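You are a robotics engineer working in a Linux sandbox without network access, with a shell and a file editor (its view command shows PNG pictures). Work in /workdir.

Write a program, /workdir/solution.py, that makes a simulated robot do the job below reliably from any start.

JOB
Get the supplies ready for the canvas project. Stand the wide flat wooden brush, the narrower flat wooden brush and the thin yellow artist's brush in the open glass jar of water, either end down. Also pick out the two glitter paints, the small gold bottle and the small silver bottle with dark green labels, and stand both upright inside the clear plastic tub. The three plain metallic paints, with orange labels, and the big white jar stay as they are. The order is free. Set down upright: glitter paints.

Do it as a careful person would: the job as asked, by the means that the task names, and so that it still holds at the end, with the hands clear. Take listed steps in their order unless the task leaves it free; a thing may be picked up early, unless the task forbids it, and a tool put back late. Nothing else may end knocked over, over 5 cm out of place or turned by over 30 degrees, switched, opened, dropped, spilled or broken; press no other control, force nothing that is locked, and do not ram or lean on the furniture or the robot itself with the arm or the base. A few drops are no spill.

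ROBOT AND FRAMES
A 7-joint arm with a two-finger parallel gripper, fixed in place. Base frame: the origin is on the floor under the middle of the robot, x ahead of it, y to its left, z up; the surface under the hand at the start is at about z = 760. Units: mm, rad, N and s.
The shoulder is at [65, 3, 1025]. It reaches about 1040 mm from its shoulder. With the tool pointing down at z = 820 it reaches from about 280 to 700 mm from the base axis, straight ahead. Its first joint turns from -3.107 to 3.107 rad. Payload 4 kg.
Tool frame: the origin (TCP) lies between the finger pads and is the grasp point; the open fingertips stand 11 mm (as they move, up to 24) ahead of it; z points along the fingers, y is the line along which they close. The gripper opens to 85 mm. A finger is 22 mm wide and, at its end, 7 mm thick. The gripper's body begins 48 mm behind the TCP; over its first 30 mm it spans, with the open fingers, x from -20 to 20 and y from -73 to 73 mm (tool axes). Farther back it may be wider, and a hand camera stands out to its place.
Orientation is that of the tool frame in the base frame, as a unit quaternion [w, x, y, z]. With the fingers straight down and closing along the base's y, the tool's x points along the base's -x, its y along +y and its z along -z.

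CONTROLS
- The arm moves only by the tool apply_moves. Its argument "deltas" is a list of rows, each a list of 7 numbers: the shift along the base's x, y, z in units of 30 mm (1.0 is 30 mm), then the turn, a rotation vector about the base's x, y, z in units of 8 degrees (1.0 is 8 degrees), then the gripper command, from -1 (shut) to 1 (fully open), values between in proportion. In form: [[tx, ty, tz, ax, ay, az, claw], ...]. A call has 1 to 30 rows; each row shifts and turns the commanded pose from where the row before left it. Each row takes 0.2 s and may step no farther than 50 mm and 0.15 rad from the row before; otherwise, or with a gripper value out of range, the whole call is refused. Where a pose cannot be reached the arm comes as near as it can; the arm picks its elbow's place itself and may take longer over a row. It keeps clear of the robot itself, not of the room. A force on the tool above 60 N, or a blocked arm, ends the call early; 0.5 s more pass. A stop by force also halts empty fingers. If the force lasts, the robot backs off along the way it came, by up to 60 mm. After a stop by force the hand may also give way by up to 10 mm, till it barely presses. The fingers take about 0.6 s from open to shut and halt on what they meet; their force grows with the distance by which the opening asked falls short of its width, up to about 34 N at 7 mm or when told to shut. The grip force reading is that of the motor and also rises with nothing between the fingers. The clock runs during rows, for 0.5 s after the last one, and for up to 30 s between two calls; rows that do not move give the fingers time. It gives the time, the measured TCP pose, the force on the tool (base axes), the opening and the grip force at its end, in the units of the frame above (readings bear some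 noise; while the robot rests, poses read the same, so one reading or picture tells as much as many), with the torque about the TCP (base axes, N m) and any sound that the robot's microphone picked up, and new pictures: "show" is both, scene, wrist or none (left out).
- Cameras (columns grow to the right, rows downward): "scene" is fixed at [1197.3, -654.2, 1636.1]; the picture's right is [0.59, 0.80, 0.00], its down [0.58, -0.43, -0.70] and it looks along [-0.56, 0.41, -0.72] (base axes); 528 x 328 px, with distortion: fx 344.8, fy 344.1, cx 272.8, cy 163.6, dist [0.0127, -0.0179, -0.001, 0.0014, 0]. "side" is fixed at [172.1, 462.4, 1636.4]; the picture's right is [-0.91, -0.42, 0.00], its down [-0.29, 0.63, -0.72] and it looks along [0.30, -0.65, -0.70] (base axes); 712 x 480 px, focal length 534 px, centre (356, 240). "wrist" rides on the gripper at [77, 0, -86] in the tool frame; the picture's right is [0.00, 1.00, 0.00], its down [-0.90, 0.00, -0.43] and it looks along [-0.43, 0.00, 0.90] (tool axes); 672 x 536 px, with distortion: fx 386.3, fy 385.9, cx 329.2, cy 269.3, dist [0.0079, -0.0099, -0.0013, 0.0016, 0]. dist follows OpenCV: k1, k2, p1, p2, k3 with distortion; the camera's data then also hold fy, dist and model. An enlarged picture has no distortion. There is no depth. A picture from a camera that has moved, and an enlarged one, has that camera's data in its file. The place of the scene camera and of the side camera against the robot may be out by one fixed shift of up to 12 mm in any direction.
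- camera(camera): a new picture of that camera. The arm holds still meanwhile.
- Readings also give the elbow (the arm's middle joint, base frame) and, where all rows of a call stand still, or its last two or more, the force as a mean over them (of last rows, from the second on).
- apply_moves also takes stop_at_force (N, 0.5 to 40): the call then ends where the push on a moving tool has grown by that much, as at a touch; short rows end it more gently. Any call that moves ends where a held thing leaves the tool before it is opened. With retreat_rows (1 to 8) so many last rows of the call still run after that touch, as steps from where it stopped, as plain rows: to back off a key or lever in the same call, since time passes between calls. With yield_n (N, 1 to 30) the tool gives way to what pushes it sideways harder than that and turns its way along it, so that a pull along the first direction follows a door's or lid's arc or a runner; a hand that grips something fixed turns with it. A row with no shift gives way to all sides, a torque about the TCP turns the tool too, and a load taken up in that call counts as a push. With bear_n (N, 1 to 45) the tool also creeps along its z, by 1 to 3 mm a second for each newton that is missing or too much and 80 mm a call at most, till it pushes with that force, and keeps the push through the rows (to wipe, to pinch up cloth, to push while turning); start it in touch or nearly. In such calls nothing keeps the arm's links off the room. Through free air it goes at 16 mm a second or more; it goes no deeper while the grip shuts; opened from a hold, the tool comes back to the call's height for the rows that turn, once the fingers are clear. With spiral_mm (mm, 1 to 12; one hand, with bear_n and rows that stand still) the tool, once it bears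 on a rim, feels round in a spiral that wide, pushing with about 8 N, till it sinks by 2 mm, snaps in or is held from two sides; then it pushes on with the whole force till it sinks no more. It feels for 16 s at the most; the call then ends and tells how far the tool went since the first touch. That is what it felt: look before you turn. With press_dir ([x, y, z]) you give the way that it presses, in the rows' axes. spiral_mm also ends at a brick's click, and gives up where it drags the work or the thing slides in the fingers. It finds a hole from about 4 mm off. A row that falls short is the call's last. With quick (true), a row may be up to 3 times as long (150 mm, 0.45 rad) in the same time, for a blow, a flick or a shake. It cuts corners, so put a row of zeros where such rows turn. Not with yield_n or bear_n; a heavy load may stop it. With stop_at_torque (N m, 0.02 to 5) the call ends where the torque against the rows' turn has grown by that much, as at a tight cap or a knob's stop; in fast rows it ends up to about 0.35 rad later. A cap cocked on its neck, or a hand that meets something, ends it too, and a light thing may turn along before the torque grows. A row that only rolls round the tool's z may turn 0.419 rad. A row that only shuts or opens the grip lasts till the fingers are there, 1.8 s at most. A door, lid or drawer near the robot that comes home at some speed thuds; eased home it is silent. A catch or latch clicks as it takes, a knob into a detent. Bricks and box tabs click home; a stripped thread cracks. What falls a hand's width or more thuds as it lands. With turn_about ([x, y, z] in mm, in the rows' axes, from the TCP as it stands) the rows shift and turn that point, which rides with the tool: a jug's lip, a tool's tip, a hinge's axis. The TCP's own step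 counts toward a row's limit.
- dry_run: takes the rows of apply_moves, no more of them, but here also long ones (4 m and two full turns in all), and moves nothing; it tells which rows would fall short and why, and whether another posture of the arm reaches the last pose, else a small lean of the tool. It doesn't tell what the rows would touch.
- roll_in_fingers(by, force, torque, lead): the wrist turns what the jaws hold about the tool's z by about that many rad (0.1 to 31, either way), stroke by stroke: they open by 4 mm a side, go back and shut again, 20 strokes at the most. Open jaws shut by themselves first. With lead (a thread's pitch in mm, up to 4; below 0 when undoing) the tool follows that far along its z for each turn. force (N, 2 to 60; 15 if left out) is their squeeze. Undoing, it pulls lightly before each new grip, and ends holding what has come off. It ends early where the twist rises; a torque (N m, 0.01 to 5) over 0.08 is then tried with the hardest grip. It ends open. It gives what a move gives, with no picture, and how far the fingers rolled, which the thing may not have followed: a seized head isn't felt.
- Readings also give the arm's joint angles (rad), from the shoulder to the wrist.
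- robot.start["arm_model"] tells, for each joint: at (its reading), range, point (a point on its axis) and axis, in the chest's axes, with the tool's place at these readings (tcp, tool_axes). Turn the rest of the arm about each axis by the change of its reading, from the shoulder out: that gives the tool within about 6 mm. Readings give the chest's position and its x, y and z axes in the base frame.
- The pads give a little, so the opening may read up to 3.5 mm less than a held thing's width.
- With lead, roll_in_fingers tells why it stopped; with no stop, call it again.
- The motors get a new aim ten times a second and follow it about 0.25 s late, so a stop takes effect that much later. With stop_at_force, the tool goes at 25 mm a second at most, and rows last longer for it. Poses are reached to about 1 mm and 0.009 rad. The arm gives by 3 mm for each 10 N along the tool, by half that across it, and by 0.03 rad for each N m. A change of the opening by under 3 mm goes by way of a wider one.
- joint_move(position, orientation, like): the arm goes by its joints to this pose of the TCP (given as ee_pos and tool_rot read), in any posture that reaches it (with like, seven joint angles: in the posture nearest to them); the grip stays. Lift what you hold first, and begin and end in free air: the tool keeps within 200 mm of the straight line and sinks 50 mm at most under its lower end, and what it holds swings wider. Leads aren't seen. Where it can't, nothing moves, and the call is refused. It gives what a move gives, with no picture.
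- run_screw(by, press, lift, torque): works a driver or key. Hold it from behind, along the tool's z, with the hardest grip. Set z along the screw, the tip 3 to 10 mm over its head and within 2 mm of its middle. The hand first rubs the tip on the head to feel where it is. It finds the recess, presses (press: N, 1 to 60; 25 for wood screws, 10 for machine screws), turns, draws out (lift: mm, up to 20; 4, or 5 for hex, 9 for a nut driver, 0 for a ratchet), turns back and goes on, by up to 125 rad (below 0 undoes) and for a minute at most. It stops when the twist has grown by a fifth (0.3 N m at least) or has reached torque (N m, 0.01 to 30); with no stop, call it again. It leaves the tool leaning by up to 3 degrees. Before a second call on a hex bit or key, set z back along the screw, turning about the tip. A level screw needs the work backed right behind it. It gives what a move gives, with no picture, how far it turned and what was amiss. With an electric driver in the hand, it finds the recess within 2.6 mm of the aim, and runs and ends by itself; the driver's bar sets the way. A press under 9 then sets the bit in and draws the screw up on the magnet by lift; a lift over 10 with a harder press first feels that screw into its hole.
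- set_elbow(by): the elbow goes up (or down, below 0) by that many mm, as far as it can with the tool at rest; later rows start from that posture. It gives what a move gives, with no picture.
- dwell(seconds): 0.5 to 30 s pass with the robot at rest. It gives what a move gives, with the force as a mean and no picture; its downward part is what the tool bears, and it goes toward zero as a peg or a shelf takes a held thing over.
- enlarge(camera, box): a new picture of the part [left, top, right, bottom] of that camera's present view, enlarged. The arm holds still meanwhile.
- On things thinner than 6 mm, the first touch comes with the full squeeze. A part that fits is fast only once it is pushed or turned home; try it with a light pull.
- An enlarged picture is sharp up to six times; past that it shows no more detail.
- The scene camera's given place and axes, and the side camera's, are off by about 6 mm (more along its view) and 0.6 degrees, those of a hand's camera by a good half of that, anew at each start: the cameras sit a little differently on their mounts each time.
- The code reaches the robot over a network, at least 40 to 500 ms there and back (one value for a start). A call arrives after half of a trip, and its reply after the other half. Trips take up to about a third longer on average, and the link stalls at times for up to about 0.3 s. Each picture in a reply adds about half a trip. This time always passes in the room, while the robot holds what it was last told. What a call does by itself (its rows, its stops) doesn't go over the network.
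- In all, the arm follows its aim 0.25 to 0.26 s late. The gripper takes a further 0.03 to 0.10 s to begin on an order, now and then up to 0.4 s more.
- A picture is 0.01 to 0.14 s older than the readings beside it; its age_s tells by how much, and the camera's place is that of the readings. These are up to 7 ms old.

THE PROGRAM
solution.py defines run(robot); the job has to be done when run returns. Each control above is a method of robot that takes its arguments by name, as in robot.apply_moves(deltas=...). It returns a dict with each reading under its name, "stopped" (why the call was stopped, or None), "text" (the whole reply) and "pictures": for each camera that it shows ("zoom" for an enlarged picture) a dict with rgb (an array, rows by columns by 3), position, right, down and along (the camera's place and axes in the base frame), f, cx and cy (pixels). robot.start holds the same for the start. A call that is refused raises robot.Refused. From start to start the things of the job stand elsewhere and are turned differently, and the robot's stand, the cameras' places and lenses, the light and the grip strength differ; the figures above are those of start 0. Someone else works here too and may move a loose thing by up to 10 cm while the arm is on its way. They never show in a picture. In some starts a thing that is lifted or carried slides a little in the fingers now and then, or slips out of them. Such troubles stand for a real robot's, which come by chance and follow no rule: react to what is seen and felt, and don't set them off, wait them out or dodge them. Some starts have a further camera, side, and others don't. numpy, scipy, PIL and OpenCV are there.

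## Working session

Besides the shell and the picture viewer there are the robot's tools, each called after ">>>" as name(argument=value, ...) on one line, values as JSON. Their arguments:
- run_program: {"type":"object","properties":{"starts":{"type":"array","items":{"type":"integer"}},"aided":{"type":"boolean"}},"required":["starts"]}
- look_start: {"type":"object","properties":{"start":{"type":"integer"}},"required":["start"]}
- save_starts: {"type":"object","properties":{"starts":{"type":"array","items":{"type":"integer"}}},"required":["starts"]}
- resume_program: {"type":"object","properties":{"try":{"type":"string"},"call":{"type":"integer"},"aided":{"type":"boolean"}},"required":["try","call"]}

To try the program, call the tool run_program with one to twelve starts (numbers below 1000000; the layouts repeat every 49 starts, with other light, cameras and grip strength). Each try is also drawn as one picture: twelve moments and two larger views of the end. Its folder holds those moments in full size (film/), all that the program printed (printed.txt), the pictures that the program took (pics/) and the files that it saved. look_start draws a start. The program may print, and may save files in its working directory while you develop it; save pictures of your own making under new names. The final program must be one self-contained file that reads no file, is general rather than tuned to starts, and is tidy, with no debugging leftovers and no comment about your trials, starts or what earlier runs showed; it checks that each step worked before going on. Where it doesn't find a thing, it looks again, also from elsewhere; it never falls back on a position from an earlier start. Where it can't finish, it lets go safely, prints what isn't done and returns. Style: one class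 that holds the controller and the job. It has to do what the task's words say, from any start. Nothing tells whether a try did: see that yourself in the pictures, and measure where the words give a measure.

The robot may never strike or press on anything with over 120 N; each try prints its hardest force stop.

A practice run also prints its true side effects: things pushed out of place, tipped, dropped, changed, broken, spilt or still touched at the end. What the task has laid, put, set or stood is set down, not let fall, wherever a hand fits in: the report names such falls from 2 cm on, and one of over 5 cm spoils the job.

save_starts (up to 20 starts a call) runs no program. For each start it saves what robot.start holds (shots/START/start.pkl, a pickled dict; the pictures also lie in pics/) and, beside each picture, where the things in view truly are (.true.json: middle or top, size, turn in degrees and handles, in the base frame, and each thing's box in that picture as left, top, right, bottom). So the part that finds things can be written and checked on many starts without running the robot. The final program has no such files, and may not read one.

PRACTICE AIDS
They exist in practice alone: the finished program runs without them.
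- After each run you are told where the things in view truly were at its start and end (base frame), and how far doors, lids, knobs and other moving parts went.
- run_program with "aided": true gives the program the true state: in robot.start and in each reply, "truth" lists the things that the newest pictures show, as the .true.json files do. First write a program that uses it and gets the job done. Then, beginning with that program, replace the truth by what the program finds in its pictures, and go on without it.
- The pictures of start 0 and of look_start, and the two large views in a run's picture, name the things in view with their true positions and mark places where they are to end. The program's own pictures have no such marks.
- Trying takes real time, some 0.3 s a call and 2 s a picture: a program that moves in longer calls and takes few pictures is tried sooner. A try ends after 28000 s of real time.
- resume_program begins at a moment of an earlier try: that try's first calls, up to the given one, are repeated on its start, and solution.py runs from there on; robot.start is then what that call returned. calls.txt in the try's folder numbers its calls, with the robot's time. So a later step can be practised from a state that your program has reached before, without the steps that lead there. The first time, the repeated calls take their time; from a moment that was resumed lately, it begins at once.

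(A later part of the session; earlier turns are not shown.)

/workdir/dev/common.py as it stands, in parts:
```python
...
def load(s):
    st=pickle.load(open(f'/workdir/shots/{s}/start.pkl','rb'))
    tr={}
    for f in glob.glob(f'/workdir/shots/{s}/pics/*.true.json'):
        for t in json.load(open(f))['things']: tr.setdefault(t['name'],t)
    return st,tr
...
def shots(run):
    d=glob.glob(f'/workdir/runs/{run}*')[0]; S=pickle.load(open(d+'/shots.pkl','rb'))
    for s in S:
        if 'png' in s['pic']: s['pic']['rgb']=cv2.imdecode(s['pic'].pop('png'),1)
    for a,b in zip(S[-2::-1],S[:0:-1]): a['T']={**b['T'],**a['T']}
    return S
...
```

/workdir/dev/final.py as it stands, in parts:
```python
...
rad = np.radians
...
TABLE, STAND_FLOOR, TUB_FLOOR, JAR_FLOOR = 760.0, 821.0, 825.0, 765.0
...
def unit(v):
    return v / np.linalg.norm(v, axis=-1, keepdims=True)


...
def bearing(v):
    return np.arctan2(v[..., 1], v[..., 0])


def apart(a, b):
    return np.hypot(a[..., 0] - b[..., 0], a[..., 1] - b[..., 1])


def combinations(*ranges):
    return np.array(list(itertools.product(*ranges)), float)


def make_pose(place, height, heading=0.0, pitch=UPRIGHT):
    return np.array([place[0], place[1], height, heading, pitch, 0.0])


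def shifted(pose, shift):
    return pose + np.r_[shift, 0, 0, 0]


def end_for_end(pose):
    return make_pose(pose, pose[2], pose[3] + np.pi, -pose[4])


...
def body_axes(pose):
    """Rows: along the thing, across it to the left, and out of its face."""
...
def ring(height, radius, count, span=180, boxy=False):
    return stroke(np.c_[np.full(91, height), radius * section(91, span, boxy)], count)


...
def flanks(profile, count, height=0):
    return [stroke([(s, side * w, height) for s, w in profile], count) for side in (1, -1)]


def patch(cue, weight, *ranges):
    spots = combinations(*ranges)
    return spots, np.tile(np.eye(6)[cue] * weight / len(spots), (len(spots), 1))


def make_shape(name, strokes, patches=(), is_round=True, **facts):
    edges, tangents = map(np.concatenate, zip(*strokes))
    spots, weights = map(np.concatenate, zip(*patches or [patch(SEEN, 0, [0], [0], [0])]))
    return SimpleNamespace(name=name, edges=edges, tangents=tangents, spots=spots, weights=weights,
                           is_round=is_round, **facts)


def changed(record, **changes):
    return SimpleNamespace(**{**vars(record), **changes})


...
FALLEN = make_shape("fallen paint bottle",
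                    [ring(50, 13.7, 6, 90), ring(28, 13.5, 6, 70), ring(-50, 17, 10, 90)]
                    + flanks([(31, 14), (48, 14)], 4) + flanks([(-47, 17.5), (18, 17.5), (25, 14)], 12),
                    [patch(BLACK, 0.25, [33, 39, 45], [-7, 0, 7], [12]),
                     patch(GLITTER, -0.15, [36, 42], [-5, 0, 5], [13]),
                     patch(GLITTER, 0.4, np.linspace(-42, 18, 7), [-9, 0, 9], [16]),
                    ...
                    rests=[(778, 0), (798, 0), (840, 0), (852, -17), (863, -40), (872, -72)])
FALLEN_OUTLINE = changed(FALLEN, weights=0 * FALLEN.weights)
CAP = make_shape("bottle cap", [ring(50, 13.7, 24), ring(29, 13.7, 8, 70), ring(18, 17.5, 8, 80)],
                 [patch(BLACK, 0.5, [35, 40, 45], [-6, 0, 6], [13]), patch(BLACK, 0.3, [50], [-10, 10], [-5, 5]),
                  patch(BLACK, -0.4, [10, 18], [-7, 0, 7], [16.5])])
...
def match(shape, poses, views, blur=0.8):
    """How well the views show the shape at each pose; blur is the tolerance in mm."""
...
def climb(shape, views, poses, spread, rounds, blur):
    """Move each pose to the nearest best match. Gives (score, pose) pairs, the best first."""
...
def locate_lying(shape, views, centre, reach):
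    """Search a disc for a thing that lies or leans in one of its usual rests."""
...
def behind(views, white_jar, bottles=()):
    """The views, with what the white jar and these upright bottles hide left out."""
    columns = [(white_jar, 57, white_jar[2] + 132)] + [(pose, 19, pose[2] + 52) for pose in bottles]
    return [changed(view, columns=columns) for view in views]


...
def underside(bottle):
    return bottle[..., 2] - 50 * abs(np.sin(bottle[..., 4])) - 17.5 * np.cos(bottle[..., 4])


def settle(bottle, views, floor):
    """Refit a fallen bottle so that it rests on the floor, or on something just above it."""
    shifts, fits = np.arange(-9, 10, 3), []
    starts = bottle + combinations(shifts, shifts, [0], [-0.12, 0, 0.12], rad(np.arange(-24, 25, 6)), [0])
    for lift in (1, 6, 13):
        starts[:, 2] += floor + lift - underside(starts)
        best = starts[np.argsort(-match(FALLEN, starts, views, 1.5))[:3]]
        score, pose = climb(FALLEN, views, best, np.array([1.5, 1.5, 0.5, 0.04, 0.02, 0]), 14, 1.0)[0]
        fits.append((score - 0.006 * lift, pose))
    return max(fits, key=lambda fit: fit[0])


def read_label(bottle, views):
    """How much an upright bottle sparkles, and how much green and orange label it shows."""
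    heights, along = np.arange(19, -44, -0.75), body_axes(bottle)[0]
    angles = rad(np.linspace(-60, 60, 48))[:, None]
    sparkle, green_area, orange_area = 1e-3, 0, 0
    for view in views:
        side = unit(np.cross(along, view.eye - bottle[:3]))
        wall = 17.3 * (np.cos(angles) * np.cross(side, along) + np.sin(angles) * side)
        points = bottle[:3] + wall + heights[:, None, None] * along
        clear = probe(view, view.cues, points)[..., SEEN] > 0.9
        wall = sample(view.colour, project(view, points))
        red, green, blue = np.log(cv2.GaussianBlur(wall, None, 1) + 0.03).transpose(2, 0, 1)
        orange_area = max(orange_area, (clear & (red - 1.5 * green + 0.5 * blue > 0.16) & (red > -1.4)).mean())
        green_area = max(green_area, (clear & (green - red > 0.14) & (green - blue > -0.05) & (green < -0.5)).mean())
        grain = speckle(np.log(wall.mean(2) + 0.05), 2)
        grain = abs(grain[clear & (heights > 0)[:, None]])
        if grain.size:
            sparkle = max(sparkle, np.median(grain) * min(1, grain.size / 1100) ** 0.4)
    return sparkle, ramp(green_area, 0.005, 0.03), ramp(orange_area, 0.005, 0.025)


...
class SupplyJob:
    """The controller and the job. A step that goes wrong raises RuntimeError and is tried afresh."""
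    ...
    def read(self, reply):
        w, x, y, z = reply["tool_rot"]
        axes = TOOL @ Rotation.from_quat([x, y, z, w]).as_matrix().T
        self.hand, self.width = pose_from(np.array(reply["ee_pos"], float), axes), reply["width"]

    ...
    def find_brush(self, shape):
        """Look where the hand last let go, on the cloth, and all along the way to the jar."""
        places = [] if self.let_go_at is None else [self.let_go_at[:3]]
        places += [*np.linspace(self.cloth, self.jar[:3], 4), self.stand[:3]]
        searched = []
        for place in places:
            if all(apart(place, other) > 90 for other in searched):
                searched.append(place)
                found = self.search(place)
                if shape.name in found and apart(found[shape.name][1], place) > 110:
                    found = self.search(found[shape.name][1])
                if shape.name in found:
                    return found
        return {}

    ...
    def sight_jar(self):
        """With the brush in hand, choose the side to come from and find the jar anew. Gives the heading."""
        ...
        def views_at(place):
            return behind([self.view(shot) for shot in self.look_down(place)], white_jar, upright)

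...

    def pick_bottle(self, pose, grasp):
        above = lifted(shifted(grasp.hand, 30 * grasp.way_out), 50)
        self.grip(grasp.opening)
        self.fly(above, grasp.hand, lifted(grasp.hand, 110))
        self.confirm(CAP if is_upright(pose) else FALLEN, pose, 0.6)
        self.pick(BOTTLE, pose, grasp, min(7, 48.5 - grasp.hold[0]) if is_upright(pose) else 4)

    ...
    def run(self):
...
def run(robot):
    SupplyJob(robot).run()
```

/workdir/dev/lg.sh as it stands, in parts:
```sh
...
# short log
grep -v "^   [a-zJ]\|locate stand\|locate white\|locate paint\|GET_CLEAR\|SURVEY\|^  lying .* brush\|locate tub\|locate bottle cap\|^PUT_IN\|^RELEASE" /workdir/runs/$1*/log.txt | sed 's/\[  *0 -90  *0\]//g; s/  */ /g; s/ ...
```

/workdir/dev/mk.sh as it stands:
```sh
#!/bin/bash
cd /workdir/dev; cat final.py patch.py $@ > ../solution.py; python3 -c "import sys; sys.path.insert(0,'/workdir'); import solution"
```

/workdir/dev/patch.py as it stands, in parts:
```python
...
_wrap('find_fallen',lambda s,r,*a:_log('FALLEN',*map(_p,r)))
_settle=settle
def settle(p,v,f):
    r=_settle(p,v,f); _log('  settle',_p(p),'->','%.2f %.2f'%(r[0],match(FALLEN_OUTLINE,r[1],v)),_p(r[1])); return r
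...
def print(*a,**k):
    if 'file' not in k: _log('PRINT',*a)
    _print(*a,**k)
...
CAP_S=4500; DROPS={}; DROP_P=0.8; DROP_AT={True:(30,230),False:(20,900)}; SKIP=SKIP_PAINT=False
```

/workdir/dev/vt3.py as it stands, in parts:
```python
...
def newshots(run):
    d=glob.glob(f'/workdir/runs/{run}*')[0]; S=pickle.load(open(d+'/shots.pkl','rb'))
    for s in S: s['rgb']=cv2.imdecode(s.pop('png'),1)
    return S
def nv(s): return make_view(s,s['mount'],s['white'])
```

View /workdir/dev/a.png

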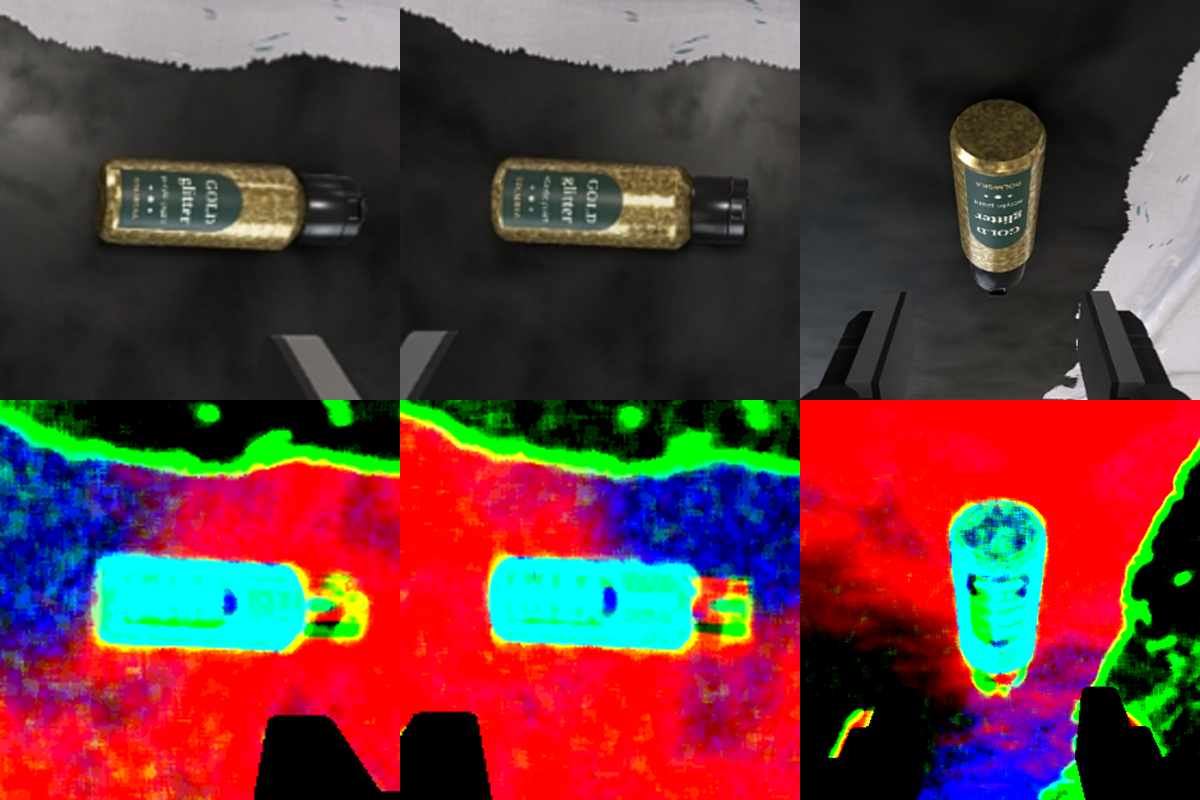

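```bash
cd /workdir/dev && cat > t_flip.py <<'E'
from vt3 import *
import re
from multiprocessing import Pool
CAPO=make_shape("c",[ring(50,13.7,6,90)]+flanks([(31,14),(48,14)],6))
def job(run):
    out=[]
    try: S=newshots(run)
    except Exception: return out
    L=open(glob.glob(f'/workdir/runs/{run}*')[0]+'/log.txt').read().split('\n')
    last=[]; prev=None
    for l in L:
        m=re.match(r'   shot (\d+)',l)
        if m: last.append(int(m.group(1)))
        if l.startswith('STAND tub'):
            st=last[-6:][::2]; n=[float(x) for x in re.findall(r'-?\d+\.?\d*',l)]; wj=make_pose(n[2:4],821)
            ups=[make_pose(n[i:i+2],872) for i in range(5,len(n)-2,3)]
        if l.startswith('FALLEN ['):
            n=[float(x) for x in re.findall(r'-?\d+\.?\d*',l)]
            p=np.r_[n[:3],rad(n[3:6])]
            sh=[S[i] for i in st+last[-2:]]; views=behind([nv(s) for s in sh],wj,ups)
            T=sh[-1]['T']
            if not T: continue
            c=min((np.array(T[k]['centre']) for k in T if 'glitter paint bottle' in k),key=lambda c:np.linalg.norm(c-p[:3]))
            if prev is not None and np.linalg.norm(prev-c)<1: continue
            prev=c
            caps=[np.array(T[k]['centre']) for k in T if 'glitter paint flip lid' in k]
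            cap=min(caps,key=lambda q:np.linalg.norm(q-c)) if caps else c+1
            d=unit(cap-c); tp=np.r_[c+4*d,bearing(d),-np.arcsin(d[2]),0]
            floor=TABLE if p[2]<815 else STAND_FLOOR
            r=[]
            for b in (p,end_for_end(shifted(p,-23*body_axes(p)[0]))):
                s,q=settle(b,views,floor)
                r.append('d%3.0f a%4.0f  F %.2f O %.2f C %.2f'%(np.linalg.norm((q-tp)[:3]),np.degrees(np.arccos(body_axes(q)[0]@d)),s,match(FALLEN_OUTLINE,q,views),match(CAPO,q,views)))
            out.append('%s z%.0f | %s | %s'%(run[:3]+run[-5:],p[2],*r))
    return out
if __name__=='__main__':
    runs=[r.split('/')[-1] for r in sorted(glob.glob('/workdir/runs/02[246]_*'))]
    with Pool(4) as P:
        for o in P.imap(job,runs):
            for l in o: print(l)
E
timeout 570 python t_flip.py
```

```text
022t1057 z840 | d  2 a   1  F 1.16 O 0.73 C 0.69 | d 25 a 173  F 0.67 O 0.62 C 0.14
022t1057 z781 | d  3 a   5  F 1.25 O 0.90 C 1.33 | d 29 a 171  F 0.79 O 0.55 C 0.07
024t1031 z840 | d  1 a   1  F 0.98 O 0.57 C 0.61 | d 26 a 175  F 0.63 O 0.45 C 0.05
024t1031 z781 | d  5 a   4  F 1.21 O 0.81 C 0.75 | d 28 a 166  F 0.90 O 0.64 C 0.21
024t1046 z840 | d  2 a   2  F 1.15 O 0.77 C 0.65 | d 25 a 177  F 0.82 O 0.68 C 0.17
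024t1046 z840 | d  1 a   1  F 1.21 O 0.85 C 0.73 | d 24 a 174  F 0.88 O 0.73 C 0.16
024t1046 z780 | d  3 a   4  F 1.31 O 0.92 C 1.30 | d 23 a 173  F 0.96 O 0.65 C 0.33
024t1046 z840 | d  1 a   1  F 0.97 O 0.62 C 0.74 | d 25 a 171  F 0.63 O 0.42 C -0.19
024t1046 z782 | d  2 a   4  F 1.17 O 0.78 C 1.32 | d 27 a 178  F 0.85 O 0.51 C 0.41
024t1055 z777 | d  2 a   0  F 1.57 O 1.07 C 0.78 | d 27 a 179  F 1.22 O 0.65 C -0.02
024t1055 z779 | d  2 a   4  F 1.27 O 0.90 C 1.41 | d 31 a 170  F 0.78 O 0.52 C 0.42
026t1031 z841 | d 60 a  87  F 0.88 O 0.58 C -0.04 | d 80 a  89  F 0.84 O 0.56 C 0.00
026t1031 z849 | d 55 a  81  F 0.83 O 0.61 C 0.06 | d 72 a  94  F 0.90 O 0.71 C 0.13
026t1031 z777 | d  2 a   1  F 1.15 O 0.76 C 0.47 | d 28 a 179  F 1.07 O 0.62 C -0.03
026t1031 z779 | d  2 a   6  F 0.88 O 0.48 C 0.21 | d 29 a 174  F 0.73 O 0.44 C 0.05
026t1031 z778 | d  3 a   6  F 1.24 O 0.78 C 0.34 | d 25 a 175  F 1.19 O 0.75 C -0.01
026t1048 z839 | d  2 a   4  F 1.06 O 0.59 C 0.49 | d 26 a 176  F 0.82 O 0.61 C 0.25
026t1048 z840 | d  3 a   1  F 1.01 O 0.56 C 0.54 | d 25 a 177  F 0.75 O 0.51 C -0.13
026t1048 z777 | d  2 a   6  F 1.23 O 0.85 C 0.45 | d 24 a 171  F 1.18 O 0.81 C 0.08
026t1055 z837 | d  1 a   1  F 1.16 O 0.76 C 1.01 | d 22 a 169  F 0.60 O 0.42 C 0.24
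026t1055 z838 | d  3 a   0  F 1.13 O 0.67 C 1.00 | d 27 a 179  F 0.73 O 0.56 C -0.00
026t1055 z779 | d  2 a   7  F 1.19 O 0.81 C 0.40 | d 26 a 175  F 1.21 O 0.78 C -0.03
026t1057 z837 | d  1 a   2  F 1.14 O 0.75 C 1.00 | d 27 a 177  F 0.56 O 0.45 C 0.13
026t1057 z838 | d  2 a   1  F 0.96 O 0.65 C 0.87 | d 33 a 163  F 0.48 O 0.36 C 0.07
026t1057 z777 | d 26 a 172  F 1.24 O 0.82 C 0.03 | d  2 a   6  F 1.23 O 0.84 C 0.40
026t1057 z778 | d  2 a   3  F 1.27 O 0.87 C 0.54 | d 22 a 177  F 1.20 O 0.74 C -0.03
```

```bash
cd /workdir && cp dev/final.py dev/final_v7.py && python - <<'E'
s=open('dev/final.py').read()
old=s[s.index('def settle('):s.index('def read_label')]
new='''def settle(bottle, views, floor):
    """Refit a fallen bottle so that it lies flat on the floor, or else rests on something just above it."""
    shifts, tilts, fits = np.arange(-9, 10, 3), bottle[4] + rad(np.arange(-24, 25, 6)), []
    for lift, pitches, demerit in ((0, [0], 0), (1, tilts, 0.04), (6, tilts, 0.07), (13, tilts, 0.11)):
        starts = make_pose(bottle, 0, bottle[3], 0) + combinations(shifts, shifts, [0], [-0.12, 0, 0.12], pitches, [0])
        starts[:, 2] = floor + lift - underside(starts)
        best = starts[np.argsort(-match(FALLEN, starts, views, 1.5))[:3]]
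        score, pose = climb(FALLEN, views, best, np.array([1.5, 1.5, 0.5, 0.04, 0.02 if lift else 0, 0]), 14, 1.0)[0]
        fits.append((score - demerit, pose))
    return max(fits, key=lambda fit: fit[0])


def settle_either_way(bottle, views, floor):
    """On dark ground only the outline tells at which end the black cap is, so that counts extra."""
    other_way = end_for_end(shifted(bottle, -23 * body_axes(bottle)[0]))
    fits = [settle(guess, views, floor) for guess in (bottle, other_way)]
    return max(((score + match(CAP_OUTLINE, pose, views), pose) for score, pose in fits), key=lambda fit: fit[0])


'''
s=s.replace(old,new)
s=s.replace('''FALLEN_OUTLINE = changed(FALLEN, weights=0 * FALLEN.weights)
''','''FALLEN_OUTLINE = changed(FALLEN, weights=0 * FALLEN.weights)
CAP_OUTLINE = make_shape("cap of a fallen bottle", [ring(50, 13.7, 6, 90)] + flanks([(31, 14), (48, 14)], 6))
''')
old=s[s.index('        for place in places:\n            views = behind(stand_views'):s.index('    def pick_bottle')]
new='''        found, best = [], 0.95
        for place in places:
            views = behind(stand_views, white_jar, upright) + views_at(place)
            for _, pose in locate_lying(FALLEN, views, place, 230):
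                if match(FALLEN_OUTLINE, pose, views) > 0.33 and all(apart(pose, other) > 28 for other in upright):
                    if apart(pose, place) > 60:
                        views = views[:-2] + views_at(pose)
                    floor = STAND_FLOOR if apart(pose, self.stand) < 175 else TABLE
                    score, pose = settle_either_way(pose, views, floor)
                    if score > best and match(FALLEN_OUTLINE, pose, views) > 0.36:
                        found, best = [pose], score
                    break
            if best > 1.3:
                break
        return found

'''
s=s.replace(old,new)
open('dev/final.py','w').write(s)
p=open('dev/patch.py').read()
p=p.replace('''_settle=settle
def settle(p,v,f):''','''_settle=settle_either_way
def settle_either_way(p,v,f):''')
open('dev/patch.py','w').write(p)
t=open('dev/t_flip.py').read()
a=t.index("            r=[]\n"); b=t.index("    return out\nif")
t=t[:a]+'''            s,q=settle_either_way(p,views,floor); e=lambda q:'d%3.0f a%4.0f'%(np.linalg.norm((q-tp)[:3]),np.degrees(np.arccos(body_axes(q)[0]@d)))
            out.append('%s z%.0f tp %3.0f | old %s | new %s p %3.0f s %.2f O %.2f'%(run[:3]+run[-5:],p[2],np.degrees(tp[4]),e(p),e(q),np.degrees(q[4]),s,match(FALLEN_OUTLINE,q,views)))
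'''+t[b:]
t=t.replace("02[246]_*","0[12][0-9]_*")
open('dev/t_flip2.py','w').write(t)
E
awk 'length>120{print FILENAME": "FNR": "length}' dev/final.py; cd dev; timeout 570 python t_flip2.py
```

```text
021t1046 z844 tp  -8 | old d  1 a   1 | new d  1 a   1 p  -8 s 2.46 O 0.84
021t1046 z843 tp  -8 | old d  1 a   1 | new d  1 a   2 p  -9 s 2.47 O 0.88
021t1047 z777 tp   1 | old d  1 a   1 | new d  2 a   1 p   0 s 2.47 O 0.94
021t1047 z777 tp   1 | old d  1 a   1 | new d  1 a   1 p   0 s 2.39 O 0.95
021t1047 z777 tp   1 | old d  1 a   2 | new d  1 a   1 p   0 s 2.31 O 0.97
021t1047 z778 tp   1 | old d  1 a   1 | new d  2 a   1 p   0 s 2.26 O 0.85
021t1048 z817 tp -90 | old d  6 a   0 | new d 65 a 169 p  79 s 1.02 O 0.34
021t1048 z778 tp   1 | old d  2 a   1 | new d  1 a   1 p   0 s 2.40 O 0.85
021t1049 z840 tp  -2 | old d  2 a   1 | new d  4 a   2 p   0 s 1.69 O 0.53
021t1049 z780 tp   1 | old d  3 a   4 | new d  2 a   1 p   0 s 2.25 O 0.82
021t1050 z840 tp   1 | old d  2 a   2 | new d  2 a   1 p   0 s 2.60 O 0.99
021t1052 z838 tp   1 | old d  1 a   2 | new d  1 a   1 p   0 s 1.78 O 0.73
021t1052 z838 tp   1 | old d  1 a   3 | new d  1 a   2 p   0 s 1.78 O 0.76
021t1052 z838 tp   1 | old d  0 a   3 | new d  1 a   1 p   0 s 1.74 O 0.73
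021t1052 z839 tp  -2 | old d  0 a   2 | new d  0 a   3 p  -5 s 1.70 O 0.77
021t1052 z839 tp  -2 | old d  1 a   2 | new d  1 a   2 p  -4 s 1.74 O 0.74
021t1052 z839 tp  -2 | old d  1 a   1 | new d  1 a   1 p  -3 s 1.87 O 0.74
021t1052 z839 tp  -2 | old d  1 a   2 | new d  1 a   2 p  -4 s 2.06 O 0.74
021t1053 z778 tp   1 | old d  1 a   2 | new d  1 a   1 p   0 s 1.58 O 0.69
021t1053 z839 tp   1 | old d  2 a   1 | new d  1 a   1 p   0 s 2.31 O 0.76
021t1053 z839 tp  -0 | old d  2 a   0 | new d  2 a   1 p   0 s 2.08 O 0.72
021t1053 z838 tp   1 | old d  1 a   1 | new d  1 a   1 p   0 s 2.10 O 0.73
021t1053 z838 tp  -0 | old d  1 a   1 | new d  1 a   1 p   0 s 2.20 O 0.76
021t1053 z838 tp   1 | old d  1 a   1 | new d  1 a   1 p   0 s 2.25 O 0.78
021t1053 z838 tp   1 | old d  1 a   1 | new d  1 a   2 p   0 s 2.45 O 0.78
021t1053 z839 tp  -0 | old d  2 a   1 | new d  2 a   1 p   0 s 2.50 O 0.83
021t1053 z838 tp  -0 | old d  2 a   2 | new d  2 a   0 p   0 s 2.48 O 0.81
021t1053 z779 tp   1 | old d  5 a   2 | new d  4 a   2 p   0 s 2.49 O 0.77
021t1053 z777 tp   1 | old d  1 a   2 | new d  1 a   1 p   0 s 1.60 O 0.71
021t1053 z778 tp   1 | old d  1 a   7 | new d  4 a   1 p   0 s 2.57 O 1.02
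022t1057 z840 tp  -2 | old d  2 a   1 | new d  2 a   1 p  -2 s 1.82 O 0.73
022t1057 z781 tp   1 | old d  3 a   3 | new d  2 a   1 p   0 s 2.51 O 0.89
024t1031 z840 tp  -3 | old d  1 a   1 | new d  1 a   1 p  -4 s 1.55 O 0.57
024t1031 z781 tp  -0 | old d  5 a   1 | new d  5 a   1 p   0 s 1.91 O 0.77
024t1046 z840 tp  -2 | old d  2 a   2 | new d  2 a   2 p  -5 s 1.76 O 0.77
024t1046 z840 tp  -2 | old d  1 a   1 | new d  2 a   2 p   0 s 1.89 O 0.75
024t1046 z780 tp  -0 | old d  3 a   4 | new d  3 a   4 p   3 s 2.57 O 0.92
024t1046 z840 tp  -2 | old d  0 a   1 | new d  0 a   3 p   0 s 1.57 O 0.58
024t1046 z782 tp   1 | old d  4 a  11 | new d  2 a   4 p   5 s 2.45 O 0.78
024t1055 z777 tp  -0 | old d  1 a   0 | new d  1 a   0 p   0 s 2.34 O 1.08
024t1055 z779 tp  -0 | old d  1 a   2 | new d  1 a   1 p   0 s 2.49 O 0.87
026t1031 z841 tp -90 | old d 60 a  83 | new d 73 a  90 p   0 s 1.07 O 0.66
026t1031 z849 tp -90 | old d 52 a  76 | new d 76 a  90 p   0 s 1.02 O 0.70
026t1031 z777 tp  -1 | old d  2 a   2 | new d  2 a   2 p   0 s 1.64 O 0.75
026t1031 z779 tp   1 | old d  2 a   5 | new d  1 a   1 p   0 s 1.25 O 0.58
026t1031 z778 tp   1 | old d  2 a   5 | new d  2 a   3 p   0 s 1.63 O 0.78
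026t1048 z839 tp  -3 | old d  3 a   4 | new d  2 a   3 p   0 s 1.52 O 0.57
026t1048 z840 tp  -2 | old d  1 a   2 | new d  3 a   2 p   0 s 1.54 O 0.56
026t1048 z777 tp   1 | old d  1 a   3 | new d  2 a   2 p   0 s 1.55 O 0.87
026t1055 z837 tp   1 | old d  2 a   2 | new d  1 a   1 p   0 s 2.12 O 0.76
026t1055 z838 tp   1 | old d  2 a   1 | new d  2 a   1 p   0 s 2.14 O 0.71
026t1055 z779 tp   1 | old d  2 a   6 | new d  2 a   1 p   0 s 1.61 O 0.85
026t1057 z837 tp   1 | old d  2 a   2 | new d  2 a   1 p   0 s 2.11 O 0.75
026t1057 z838 tp   1 | old d  2 a   3 | new d  2 a   1 p   0 s 1.82 O 0.65
026t1057 z777 tp   1 | old d 26 a 172 | new d  2 a   1 p   0 s 1.66 O 0.86
026t1057 z778 tp   1 | old d  3 a   5 | new d  2 a   2 p   0 s 1.70 O 0.84
```

```bash
cd /workdir/dev && sed -i 's/p\[2\]<815/p[2]<825/' t_flip2.py && python -c "
import t_flip2
print(*t_flip2.job('021_start1048'),sep='\n')"
cat > x4.py <<'E'
SKIP_PAINT=True; CAP_S=3600
_pj=SupplyJob.put_in_jar; _once=set()
def _fail_once(self):
    if self.held.shape.name not in _once:
        _once.add(self.held.shape.name); self.sight_jar(); raise RuntimeError('forced')
    return _pj(self)
SupplyJob.put_in_jar=_fail_once
E
bash mk.sh x4.py
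```

```text
021t1048 z817 tp -90 | old d  6 a   0 | new d  6 a   0 p -90 s 1.98 O 0.78
021t1048 z778 tp   1 | old d  2 a   1 | new d  1 a   1 p   0 s 2.40 O 0.85
```

>>> run_program(starts=[1046,1044,1055,1031], aided=true)

```text
start 1046: the program ran to its end; ended at 881 s after 435 calls; force stops 0; side effects: none; picture: runs/027_start1046/film.png
truly, at the start (base frame, mm): wide chip brush middle [686.0, -132.0, 803.0], turned -10.0 degrees; rinsing jar middle [378.0, -50.0, 817.0], turned 42.0 degrees; round display stand middle [904.0, -66.0, 794.0], turned -90.0 degrees; narrow chip brush middle [682.0, -88.0, 806.0], turned -6.0 degrees; yellow artist brush middle [675.0, -64.0, 802.0], turned 0.0 degrees; gold glitter paint bottle middle [865.0, 43.0, 867.0], turned -93.0 degrees; clear mixing tub middle [843.0, -67.0, 854.0], turned -90.0 degrees; silver glitter paint bottle middle [889.0, 12.0, 867.0], turned -76.0 degrees; small white canvas middle [600.0, -575.0, 768.0], turned -90.0 degrees; white rag middle [718.0, -251.0, 770.0]
truly, at the end (base frame, mm): wide chip brush middle [380.0, -70.0, 852.0], turned 100.0 degrees; rinsing jar middle [378.0, -50.0, 817.0], turned 42.0 degrees; round display stand middle [904.0, -66.0, 794.0], turned -90.0 degrees; narrow chip brush middle [380.0, -61.0, 851.0], turned 99.0 degrees; yellow artist brush middle [355.0, -49.0, 845.0], turned 60.0 degrees; gold glitter paint bottle middle [865.0, 43.0, 867.0], turned -93.0 degrees; clear mixing tub middle [843.0, -67.0, 854.0], turned -90.0 degrees; silver glitter paint bottle middle [889.0, 12.0, 867.0], turned -76.0 degrees; pearl paint flip lid middle [885.0, -168.0, 919.0], turned to -0.0 degrees (shut 0.0, open 150.0); gold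 paint flip lid middle [911.0, -122.0, 919.0], turned to -0.0 degrees (shut 0.0, open 150.0); black bottle cap middle [886.0, -168.0, 908.0], turned -86.0 degrees; black bottle cap middle [911.0, -122.0, 908.0], turned -98.0 degrees; silver paint flip lid middle [930.0, -185.0, 919.0], turned to -0.0 degrees (shut 0.0, open 150.0); black bottle cap middle [930.0, -185.0, 908.0], turned -70.0 degrees; brown jar lid middle [961.0, -40.0, 945.0], turned -89.0 degrees; pearl paint bottle middle [886.0, -168.0, 867.0], turned -86.0 degrees
truly, parts that move: pearl paint flip lid turns from 0 (shut) to 150 (open) degrees: -0 at the start, -0 to -0 on the way, -0 at the end; gold paint flip lid turns from 0 (shut) to 150 (open) degrees: -0 at the start, -0 to -0 on the way, -0 at the end; silver paint flip lid turns from 0 (shut) to 150 (open) degrees: -0 at the start, -0 to -0 on the way, -0 at the end; silver glitter paint flip lid turns from 0 (shut) to 150 (open) degrees: -0 at the start, -0 to -0 on the way, -0 at the end; gold glitter paint flip lid turns from 0 (shut) to 150 (open) degrees: -0 at the start, -0 to -0 on the way, -0 at the end
Setback: forced
Setback: forced
Setback: forced
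Setback: the fingers missed the yellow brush
Setback: the yellow brush slipped out of the fingers
Done.

start 1044: the program ran to its end; ended at 908 s after 425 calls; force stops 0; side effects: none; picture: runs/027_start1044/film.png
truly, at the start (base frame, mm): wide chip brush middle [686.0, -132.0, 803.0], turned -10.0 degrees; rinsing jar middle [402.0, -203.0, 817.0], turned -63.0 degrees; round display stand middle [904.0, -66.0, 794.0], turned -90.0 degrees; narrow chip brush middle [682.0, -88.0, 806.0], turned -6.0 degrees; yellow artist brush middle [675.0, -64.0, 802.0], turned 0.0 degrees; gold glitter paint bottle middle [865.0, 43.0, 867.0], turned -93.0 degrees; clear mixing tub middle [843.0, -67.0, 854.0], turned -90.0 degrees; silver glitter paint bottle middle [889.0, 12.0, 867.0], turned -76.0 degrees
truly, at the end (base frame, mm): wide chip brush middle [400.0, -223.0, 852.0], turned 83.0 degrees; rinsing jar middle [402.0, -203.0, 817.0], turned -63.0 degrees; round display stand middle [904.0, -66.0, 794.0], turned -90.0 degrees; narrow chip brush middle [401.0, -214.0, 851.0], turned 83.0 degrees; yellow artist brush middle [380.0, -196.0, 845.0], turned 45.0 degrees; gold glitter paint bottle middle [865.0, 43.0, 867.0], turned -93.0 degrees; clear mixing tub middle [843.0, -67.0, 854.0], turned -90.0 degrees; silver glitter paint bottle middle [889.0, 12.0, 867.0], turned -76.0 degrees; pearl paint flip lid middle [885.0, -168.0, 919.0], turned to -0.0 degrees (shut 0.0, open 150.0); gold paint flip lid middle [911.0, -122.0, 919.0], turned to -0.0 degrees (shut 0.0, open 150.0); black bottle cap middle [886.0, -168.0, 908.0], turned -86.0 degrees; black bottle cap middle [911.0, -122.0, 908.0], turned -98.0 degrees;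 silver paint flip lid middle [930.0, -185.0, 919.0], turned to -0.0 degrees (shut 0.0, open 150.0); black bottle cap middle [930.0, -185.0, 908.0], turned -70.0 degrees; brown jar lid middle [961.0, -40.0, 945.0], turned -89.0 degrees; silver glitter paint flip lid middle [889.0, 12.0, 919.0], turned to -0.0 degrees (shut 0.0, open 150.0)
truly, parts that move: pearl paint flip lid turns from 0 (shut) to 150 (open) degrees: -0 at the start, -0 to -0 on the way, -0 at the end; gold paint flip lid turns from 0 (shut) to 150 (open) degrees: -0 at the start, -0 to -0 on the way, -0 at the end; silver paint flip lid turns from 0 (shut) to 150 (open) degrees: -0 at the start, -0 to -0 on the way, -0 at the end; silver glitter paint flip lid turns from 0 (shut) to 150 (open) degrees: -0 at the start, -0 to -0 on the way, -0 at the end; gold glitter paint flip lid turns from 0 (shut) to 150 (open) degrees: -0 at the start, -0 to -0 on the way, -0 at the end
Setback: forced
Setback: forced
Setback: forced
Setback: the fingers missed the yellow brush
Setback: the yellow brush slipped out of the fingers
Done.

start 1055: the program ran to its end; ended at 853 s after 383 calls; force stops 0; side effects: none; picture: runs/027_start1055/film.png
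truly, at the start (base frame, mm): wide chip brush middle [427.0, -543.0, 803.0], turned -55.0 degrees; rinsing jar middle [11.0, -493.0, 817.0], turned 178.0 degrees; round display stand middle [628.0, -650.0, 794.0], turned -135.0 degrees; narrow chip brush middle [455.0, -509.0, 806.0], turned -51.0 degrees; yellow artist brush middle [467.0, -487.0, 802.0], turned -45.0 degrees; gold glitter paint bottle middle [678.0, -546.0, 867.0], turned -138.0 degrees; clear mixing tub middle [585.0, -608.0, 854.0], turned -135.0 degrees; silver glitter paint bottle middle [673.0, -585.0, 867.0], turned -121.0 degrees
truly, at the end (base frame, mm): wide chip brush middle [-9.0, -504.0, 854.0], turned 32.0 degrees; rinsing jar middle [11.0, -493.0, 817.0], turned 178.0 degrees; round display stand middle [628.0, -650.0, 794.0], turned -135.0 degrees; narrow chip brush middle [-1.0, -500.0, 853.0], turned 32.0 degrees; yellow artist brush middle [9.0, -494.0, 847.0], turned 31.0 degrees; gold glitter paint bottle middle [678.0, -546.0, 867.0], turned -138.0 degrees; clear mixing tub middle [585.0, -608.0, 854.0], turned -135.0 degrees; silver glitter paint bottle middle [673.0, -585.0, 867.0], turned -121.0 degrees
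truly, parts that move: pearl paint flip lid turns from 0 (shut) to 150 (open) degrees: -0 at the start, -0 to -0 on the way, -0 at the end; gold paint flip lid turns from 0 (shut) to 150 (open) degrees: -0 at the start, -0 to -0 on the way, -0 at the end; silver paint flip lid turns from 0 (shut) to 150 (open) degrees: -0 at the start, -0 to -0 on the way, -0 at the end; silver glitter paint flip lid turns from 0 (shut) to 150 (open) degrees: -0 at the start, -0 to -0 on the way, -0 at the end; gold glitter paint flip lid turns from 0 (shut) to 150 (open) degrees: -0 at the start, -0 to -0 on the way, -0 at the end
Setback: forced
Setback: forced
Setback: forced
Setback: the fingers missed the yellow brush
Setback: the yellow brush slipped out of the fingers
Done.

start 1031: the program ran to its end; ended at 869 s after 431 calls; force stops 0; side effects: none; picture: runs/027_start1031/film.png
truly, at the start (base frame, mm): wide chip brush middle [686.0, -32.0, 803.0], turned -10.0 degrees; rinsing jar middle [310.0, -271.0, 817.0], turned -60.0 degrees; round display stand middle [904.0, 34.0, 794.0], turned -90.0 degrees; narrow chip brush middle [682.0, 12.0, 806.0], turned -6.0 degrees; yellow artist brush middle [675.0, 36.0, 802.0], turned 0.0 degrees; gold glitter paint bottle middle [1003.0, -35.0, 867.0], turned 67.0 degrees; clear mixing tub middle [843.0, 33.0, 854.0], turned -90.0 degrees; silver glitter paint bottle middle [851.0, 147.0, 867.0], turned -51.0 degrees; drop cloth middle [643.0, 9.0, 763.0]; zip bag middle [723.0, 132.0, 789.0]
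truly, at the end (base frame, mm): wide chip brush middle [301.0, -289.0, 852.0], turned 64.0 degrees; rinsing jar middle [310.0, -271.0, 817.0], turned -60.0 degrees; round display stand middle [904.0, 34.0, 794.0], turned -90.0 degrees; narrow chip brush middle [304.0, -281.0, 852.0], turned 63.0 degrees; yellow artist brush middle [421.0, 21.0, 764.0], turned 94.0 degrees; gold glitter paint bottle middle [1003.0, -35.0, 867.0], turned 67.0 degrees; clear mixing tub middle [843.0, 33.0, 854.0], turned -90.0 degrees; silver glitter paint bottle middle [851.0, 147.0, 867.0], turned -51.0 degrees; drop cloth middle [643.0, 9.0, 763.0]; zip bag middle [723.0, 132.0, 789.0]; white rag middle [718.0, -151.0, 770.0]
truly, parts that move: pearl paint flip lid turns from 0 (shut) to 150 (open) degrees: -0 at the start, -0 to -0 on the way, -0 at the end; gold paint flip lid turns from 0 (shut) to 150 (open) degrees: -0 at the start, -0 to -0 on the way, -0 at the end; silver paint flip lid turns from 0 (shut) to 150 (open) degrees: -0 at the start, -0 to -0 on the way, -0 at the end; silver glitter paint flip lid turns from 0 (shut) to 150 (open) degrees: -0 at the start, -0 to -0 on the way, -0 at the end
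Setback: forced
Setback: forced
Setback: forced
Setback: the fingers missed the yellow brush
Setback: the fingers missed the yellow brush
Setback: the fingers missed the yellow brush
Setback: the fingers missed the yellow brush
Not done: the yellow brush is not in the jar.
```

```bash
cd /workdir; for s in 1046 1031; do echo == $s; grep -A7 "^PICK yellow" runs/027_start$s/log.txt | sed 's/  */ /g; s/ q \[[^]]*\]//' | cut -c1-150 | tail -n +9 | head -34; done
```

```text
== 1046
--
PICK yellow brush [457.9 235.8 765.4] [265 0 0] room 50.0 open 22 hold [45. 0.1 12.85] hand [453.9 189.6 777.9] [-95 6 0]
 mv [453.7 186.3 807.7] [-95 6 0] err [-0.7 0.6 -0.3] w 22.5 g 0.1 t 666.7 {'stop_at_force': 6} 
 mv [453.9 189.6 777.9] [-95 6 0] err [-1.3 -0.5 7.4] w 22.5 g 0.0 t 669.2 {'stop_at_force': 3} stopped in row 9: the force on the tool changed by
 mv [452.6 189. 786.3] [-95 6 0] err [ 0.6 -1. -0.1] w 22.5 g 0.0 t 670.1 
 mv [452.6 189. 786.3] [-95 6 0] err [ 1. -0.7 3.6] w 0.0 g 25.0 t 671.6 stopped in row 2: the held thing left the tool; th
 mv [453.6 188.3 789.9] [-95 6 0] err [-0.2 0. -0.1] w 22.0 g 0.0 t 672.9 
 mv [453.7 186.3 807.7] [-95 6 0] err [ 0.2 -0.1 -0.1] w 22.0 g 0.1 t 673.9 
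PRINT Setback: the fingers missed the yellow brush
--
PICK yellow brush [448.7 237.1 763.3] [267 1 0] room 50.0 open 22 hold [40. 0.1 12.85] hand [446.7 195.6 775.6] [-93 7 0]
 mv [446.5 192.1 805.4] [-93 7 0] err [-0.3 0.2 -0.8] w 21.3 g 0.0 t 722.5 {'stop_at_force': 6} 
 mv [446.7 195.6 775.6] [-93 7 0] err [ 0.1 -0.7 9.4] w 21.3 g 0.2 t 725.0 {'stop_at_force': 3} stopped in row 9: the force on the tool changed by
 mv [446.8 194.8 786. ] [-93 7 0] err [0.1 0.1 0.3] w 21.3 g 0.0 t 725.9 
 mv [446.8 194.8 786. ] [-93 7 0] err [0.1 0.1 0.3] w 5.3 g 28.7 t 727.1 
 mv [446.8 194.8 836. ] [-93 7 0] err [0.1 0.1 0.2] w 5.3 g 28.8 t 728.6 
PUT_IN_JAR real 1290
 mv [ 446.8 194.8 1040. ] [-93 7 0] err [ 0.2 -0.4 1.1] w 5.3 g 28.9 t 730.6 
== 1031
--
PICK yellow brush [426.9 21.4 764. ] [272 1 0] room 50.0 open 22 hold [45. 0.1 12.85] hand [429. -25.1 776. ] [-88 7 0]
 mv [429.2 -28.7 805.7] [-88 7 0] err [-2.1 -0.7 -0.3] w 22.3 g 0.0 t 716.9 {'stop_at_force': 6} 
 mv [429. -25.1 776. ] [-88 7 0] err [ 0.5 -1.3 9.2] w 22.3 g 0.2 t 719.4 {'stop_at_force': 3} stopped in row 9: the force on the tool changed by
 mv [429.5 -26.5 786.2] [-87 7 0] err [ 0.1 -0.1 -0.1] w 22.3 g 0.1 t 720.2 
 mv [429.5 -26.5 786.2] [-87 7 0] err [ 1.1 -0.4 3.8] w 0.1 g 11.5 t 721.7 stopped in row 2: the held thing left the tool; th
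 mv [430.6 -26.9 790. ] [-88 7 0] err [ 0. 0.1 -0.1] w 22.0 g 0.2 t 722.9 
 mv [429.2 -28.7 805.7] [-88 7 0] err [-1.3 -0.3 -0.6] w 22.0 g 0.0 t 724.0 
PRINT Setback: the fingers missed the yellow brush
--
PICK yellow brush [424. 21.9 765.1] [274 -1 0] room 50.0 open 22 hold [55. 0.1 12.85] hand [427.7 -34. 779.1] [-86 5 0]
 mv [427.9 -36.5 809. ] [-86 5 0] err [ 0. 1.6 -1.1] w 22.2 g 0.0 t 764.4 {'stop_at_force': 6} 
 mv [427.7 -34. 779.1] [-86 5 0] err [-0.4 -0.4 5.7] w 22.3 g 0.5 t 767.0 {'stop_at_force': 3} stopped in row 10: the force on the tool changed b
 mv [427.3 -34.5 785.8] [-86 5 0] err [-0.2 0.1 -0.9] w 22.0 g 0.1 t 767.9 
 mv [427.3 -34.5 785.8] [-86 5 0] err [1.3 0.5 3. ] w 0.0 g 12.7 t 769.4 
 mv [427.3 -34.5 785.8] [-86 5 0] err [1.4 0.6 3.3] w 22.0 g 0.0 t 771.0 
 mv [427.9 -36.5 809. ] [-86 5 0] err [ 0.7 -0.9 -0.2] w 22.0 g 0.1 t 772.3 
PRINT Setback: the fingers missed the yellow brush
--
PICK yellow brush [431.8 21.8 761.9] [271 -1 0] room 50.0 open 22 hold [45. 0.1 12.85] hand [432.8 -24.3 775.5] [-89 5 0]
 mv [432.9 -26.9 805.4] [-89 5 0] err [ 0. -0.6 -2. ] w 22.0 g 0.0 t 810.5 {'stop_at_force': 6} 
 mv [432.8 -24.3 775.5] [-89 5 0] err [-0.1 0.1 9.3] w 22.0 g 0.1 t 812.9 {'stop_at_force': 3} stopped in row 8: the force on the tool changed by
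 mv [432.7 -24.3 785.8] [-89 5 0] err [ 0.4 -0.6 0.5] w 22.0 g 0.1 t 813.7 
 mv [432.7 -24.3 785.8] [-89 5 0] err [ 0.7 -0.5 3.4] w 0.2 g 17.9 t 815.0 
 mv [432.7 -24.3 785.8] [-89 5 0] err [ 0.7 -0.4 3.7] w 21.7 g 0.0 t 816.6 
 mv [432.9 -26.9 805.4] [-89 5 0] err [-1.3 -0.8 1.7] w 21.7 g 0.2 t 817.7 
PRINT Setback: the fingers missed the yellow brush
--
PICK yellow brush [424.6 21.8 765. ] [273 0 0] room 50.0 open 22 hold [40. 0.1 12.85] hand [426.8 -19.5 777.9] [-87 6 0]
 mv [426.9 -22.5 807.7] [-87 6 0] err [ 0.3 -0.5 0.4] w 22.5 g 0.1 t 858.5 {'stop_at_force': 6} 
 mv [426.8 -19.5 777.9] [-87 6 0] err [0.1 0.2 7. ] w 22.5 g 0.1 t 861.0 {'stop_at_force': 3} stopped in row 9: the force on the tool changed by
 mv [426.9 -19.4 785.9] [-87 6 0] err [-0.4 -1. 0.3] w 22.5 g 0.1 t 861.9 
 mv [426.9 -19.4 785.9] [-87 6 0] err [ 1.1 -1.3 3.7] w 0.0 g 11.7 t 863.3 
 mv [426.9 -19.4 785.9] [-87 6 0] err [ 1. -1.3 3. ] w 22.1 g 0.0 t 865.0 
```

```bash
cd /workdir && python - <<'E'
import glob,re
for d in sorted(glob.glob('runs/0[12]*')):
    try: L=open(d+'/log.txt').read().split('\n')
    except: continue
    for i,l in enumerate(L):
        if l.startswith('PICK') and 'brush' in l:
            n=[float(x) for x in re.findall(r'-?\d+\.?\d*',l)]
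            if n[2]<785:
                out=[]
                for m in L[i+2:i+6]:
                    k=re.match(r'\s+mv \[([^\]]*)\] \[([^\]]*)\] err \[([^\]]*)\].* w (\S+)',m)
                    if k: out.append('%.1f/w%s%s'%(float(k[1].split()[2])+float(k[3].split()[2]),k[4],'*' if 'stopped' in m else ''))
                print(d[5:8]+d[-5:],l.split()[1],n[:3],n[4],*out)
E
```

```text
018t1031 narrow [636.0, -61.2, 762.6] 0.0 792.0/w31.6* 792.2/w31.6 800.1/w31.6
018t1031 narrow [637.1, -59.7, 767.1] -1.0 788.0/w32.3* 788.8/w32.3 788.9/w21.2 840.2/w21.2
018t1032 wide [661.8, -114.4, 766.2] 0.0 786.7/w31.7* 787.7/w31.7 787.9/w21.4 837.9/w21.4
018t1055 narrow [15.6, -580.5, 762.2] 0.0 785.0/w31.3* 785.9/w31.3 786.0/w21.2 835.6/w21.2
020t1030 wide [547.7, -65.9, 769.7] -5.0 785.6/w32.3 785.9/w21.3 837.0/w21.3
027t1031 wide [427.8, 15.9, 764.8] 2.0 784.7/w32.3* 785.8/w32.3 785.8/w21.1 835.5/w21.1
027t1031 narrow [430.1, 17.8, 764.4] 0.0 784.6/w32.1* 785.3/w31.6 785.3/w21.2 836.1/w21.2
027t1031 yellow [426.9, 21.4, 764.0] 1.0 785.2/w22.3* 786.1/w22.3 790.0/w0.1* 789.9/w22.0
027t1031 yellow [424.0, 21.9, 765.1] -1.0 784.8/w22.3* 784.9/w22.0 788.8/w0.0 789.1/w22.0
027t1031 yellow [431.8, 21.8, 761.9] -1.0 784.8/w22.0* 786.3/w22.0 789.2/w0.2 789.5/w21.7
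027t1031 yellow [424.6, 21.8, 765.0] 0.0 784.9/w22.5* 786.2/w22.5 789.6/w0.0 788.9/w22.1
027t1044 wide [438.6, 152.4, 763.9] 1.0 784.6/w32.4* 785.6/w32.4 785.6/w21.3 836.3/w21.3
027t1044 narrow [438.7, 154.2, 762.7] -1.0 784.3/w31.7* 785.3/w31.7 785.4/w21.2 834.6/w21.2
027t1044 yellow [438.8, 149.7, 765.1] 0.0 785.3/w22.3* 785.9/w22.3 789.6/w0.3 789.9/w22.1
027t1044 yellow [429.3, 150.2, 764.6] 1.0 785.1/w22.2* 786.1/w22.2 786.1/w5.9 836.5/w5.9
027t1046 wide [456.9, 234.7, 764.6] 1.0 784.4/w32.4* 785.8/w32.4 785.8/w21.1 835.2/w21.1
027t1046 narrow [457.8, 235.0, 764.5] 1.0 784.2/w32.1* 785.6/w32.1 785.6/w21.0 836.1/w21.0
027t1046 yellow [457.9, 235.8, 765.4] 0.0 785.3/w22.5* 786.2/w22.5 789.9/w0.0* 789.8/w22.0
027t1046 yellow [448.7, 237.1, 763.3] 1.0 785.0/w21.3* 786.3/w21.3 786.3/w5.3 836.2/w5.3
027t1055 wide [302.7, -308.2, 763.1] 0.0 784.5/w31.7* 785.6/w31.7 785.6/w21.2 835.6/w21.2
027t1055 narrow [300.8, -310.0, 762.7] -1.0 784.2/w31.7* 785.5/w31.7 785.5/w21.1 835.1/w21.1
027t1055 yellow [304.8, -305.8, 763.7] -1.0 785.1/w22.5* 786.1/w22.5 789.4/w0.0 789.7/w22.2
027t1055 yellow [300.1, -302.6, 762.4] 1.0 785.3/w21.8* 785.3/w21.8 786.9/w4.0
027t1055 yellow [300.9, -302.9, 762.8] -3.0 784.7/w22.5* 785.6/w22.5 785.6/w6.0 835.9/w6.0
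```

```bash
cd /workdir && for s in 1046 1044; do grep -B7 "PRINT Setback: the yellow brush slipped" runs/027_start$s/log.txt | sed 's/  */ /g; s/ q \[[^]]*\]//' | cut -c1-150;  grep -A14 "PRINT Setback: the yellow brush slipped" runs/027_start$s/log.txt | grep "SEARCH\|PICK" ; done; python - <<'E'
import sys; sys.path.insert(0,'dev')
import pickle
S=pickle.load(open('runs/027_start1031/shots.pkl','rb'))
print(S[-1]['T']['yellow artist brush'])
E
grep -c "" runs/027_start1031/calls.txt; tail -3 runs/027_start1031/calls.txt | cut -c1-200; grep -n "SEARCH\|PICK\|PUT_IN\|PRINT" runs/027_start1046/log.txt | tail -14 | cut -c1-220
```

```text
HOLD 38.5 2.0 23.6
 locate water jar [378.6 -50.3 760. ] [ 0 -90 0] [0.74, 0.74, 0.55, 0.23, 0.21, 0.19]
 mv [ 377.9 -44.8 1036.2] [-83 -74 0] err [ 0.3 -0.6 0.1] w 5.3 g 28.7 t 754.2 
 mv [ 377.9 -44.8 1036.2] [-83 -74 0] err [ 0.4 -0.1 0. ] w 5.3 g 28.4 t 755.3 
 shot 48
HOLD 38.5 2.0 23.6
 mv [ 377.9 -44.8 1036.2] [-83 -74 0] err [ 0.4 -0.2 0. ] w 5.3 g 28.6 t 756.9 
PRINT Setback: the yellow brush slipped out of the fingers
HOLD 40.0 4.0 22.2
 locate water jar [ 402.1 -204. 760. ] [ 0 -90 0] [0.72, 0.35, 0.27, 0.17, 0.12, 0.1]
 mv [ 402.6 -200.3 1038. ] [-97 -72 0] err [-0.6 0.6 0.6] w 5.9 g 29.1 t 739.9 
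 mv [ 402.6 -200.3 1038. ] [-97 -72 0] err [-0.6 0.8 0.6] w 5.9 g 28.6 t 741.0 
 shot 46
HOLD 38.5 4.0 22.2
 mv [ 402.6 -200. 1036.6] [-97 -72 0] err [-0.1 1.7 0.8] w 5.9 g 28.7 t 743.0 
PRINT Setback: the yellow brush slipped out of the fingers
{'name': 'yellow artist brush', 'centre': [426.0, 21.0, 764.0], 'size': [180.0, 9.0, 8.0], 'yaw': 93.0, 'tilt': 1, 'foot_top_z': [758.0, 769.0]}
422
420 865.0 s apply_moves
421 866.2 s apply_moves
422 868.6 s apply_moves
333:PRINT Setback: forced
357:SEARCH [454. 190.] {'yellow brush': '[457.9 235.8 765.4] [265   0   0]'}
365:PICK yellow brush [457.9 235.8 765.4] [265   0   0] room 50.0 open 22 hold [45.    0.1  12.85] hand [453.9 189.6 777.9] [-95   6   0]
372:PRINT Setback: the fingers missed the yellow brush
388:SEARCH [454. 190.] {'yellow brush': '[448.7 237.1 763.3] [267   1   0]'}
396:PICK yellow brush [448.7 237.1 763.3] [267   1   0] room 50.0 open 22 hold [40.    0.1  12.85] hand [446.7 195.6 775.6] [-93   7   0]
402:PUT_IN_JAR real 1290
426:PRINT Setback: the yellow brush slipped out of the fingers
443:SEARCH [376. -37.] {}
457:SEARCH [671. -52.] {}
471:SEARCH [574. -51.] {}
485:SEARCH [476. -51.] {}
499:SEARCH [905. -70.] {}
502:PRINT Done.
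```

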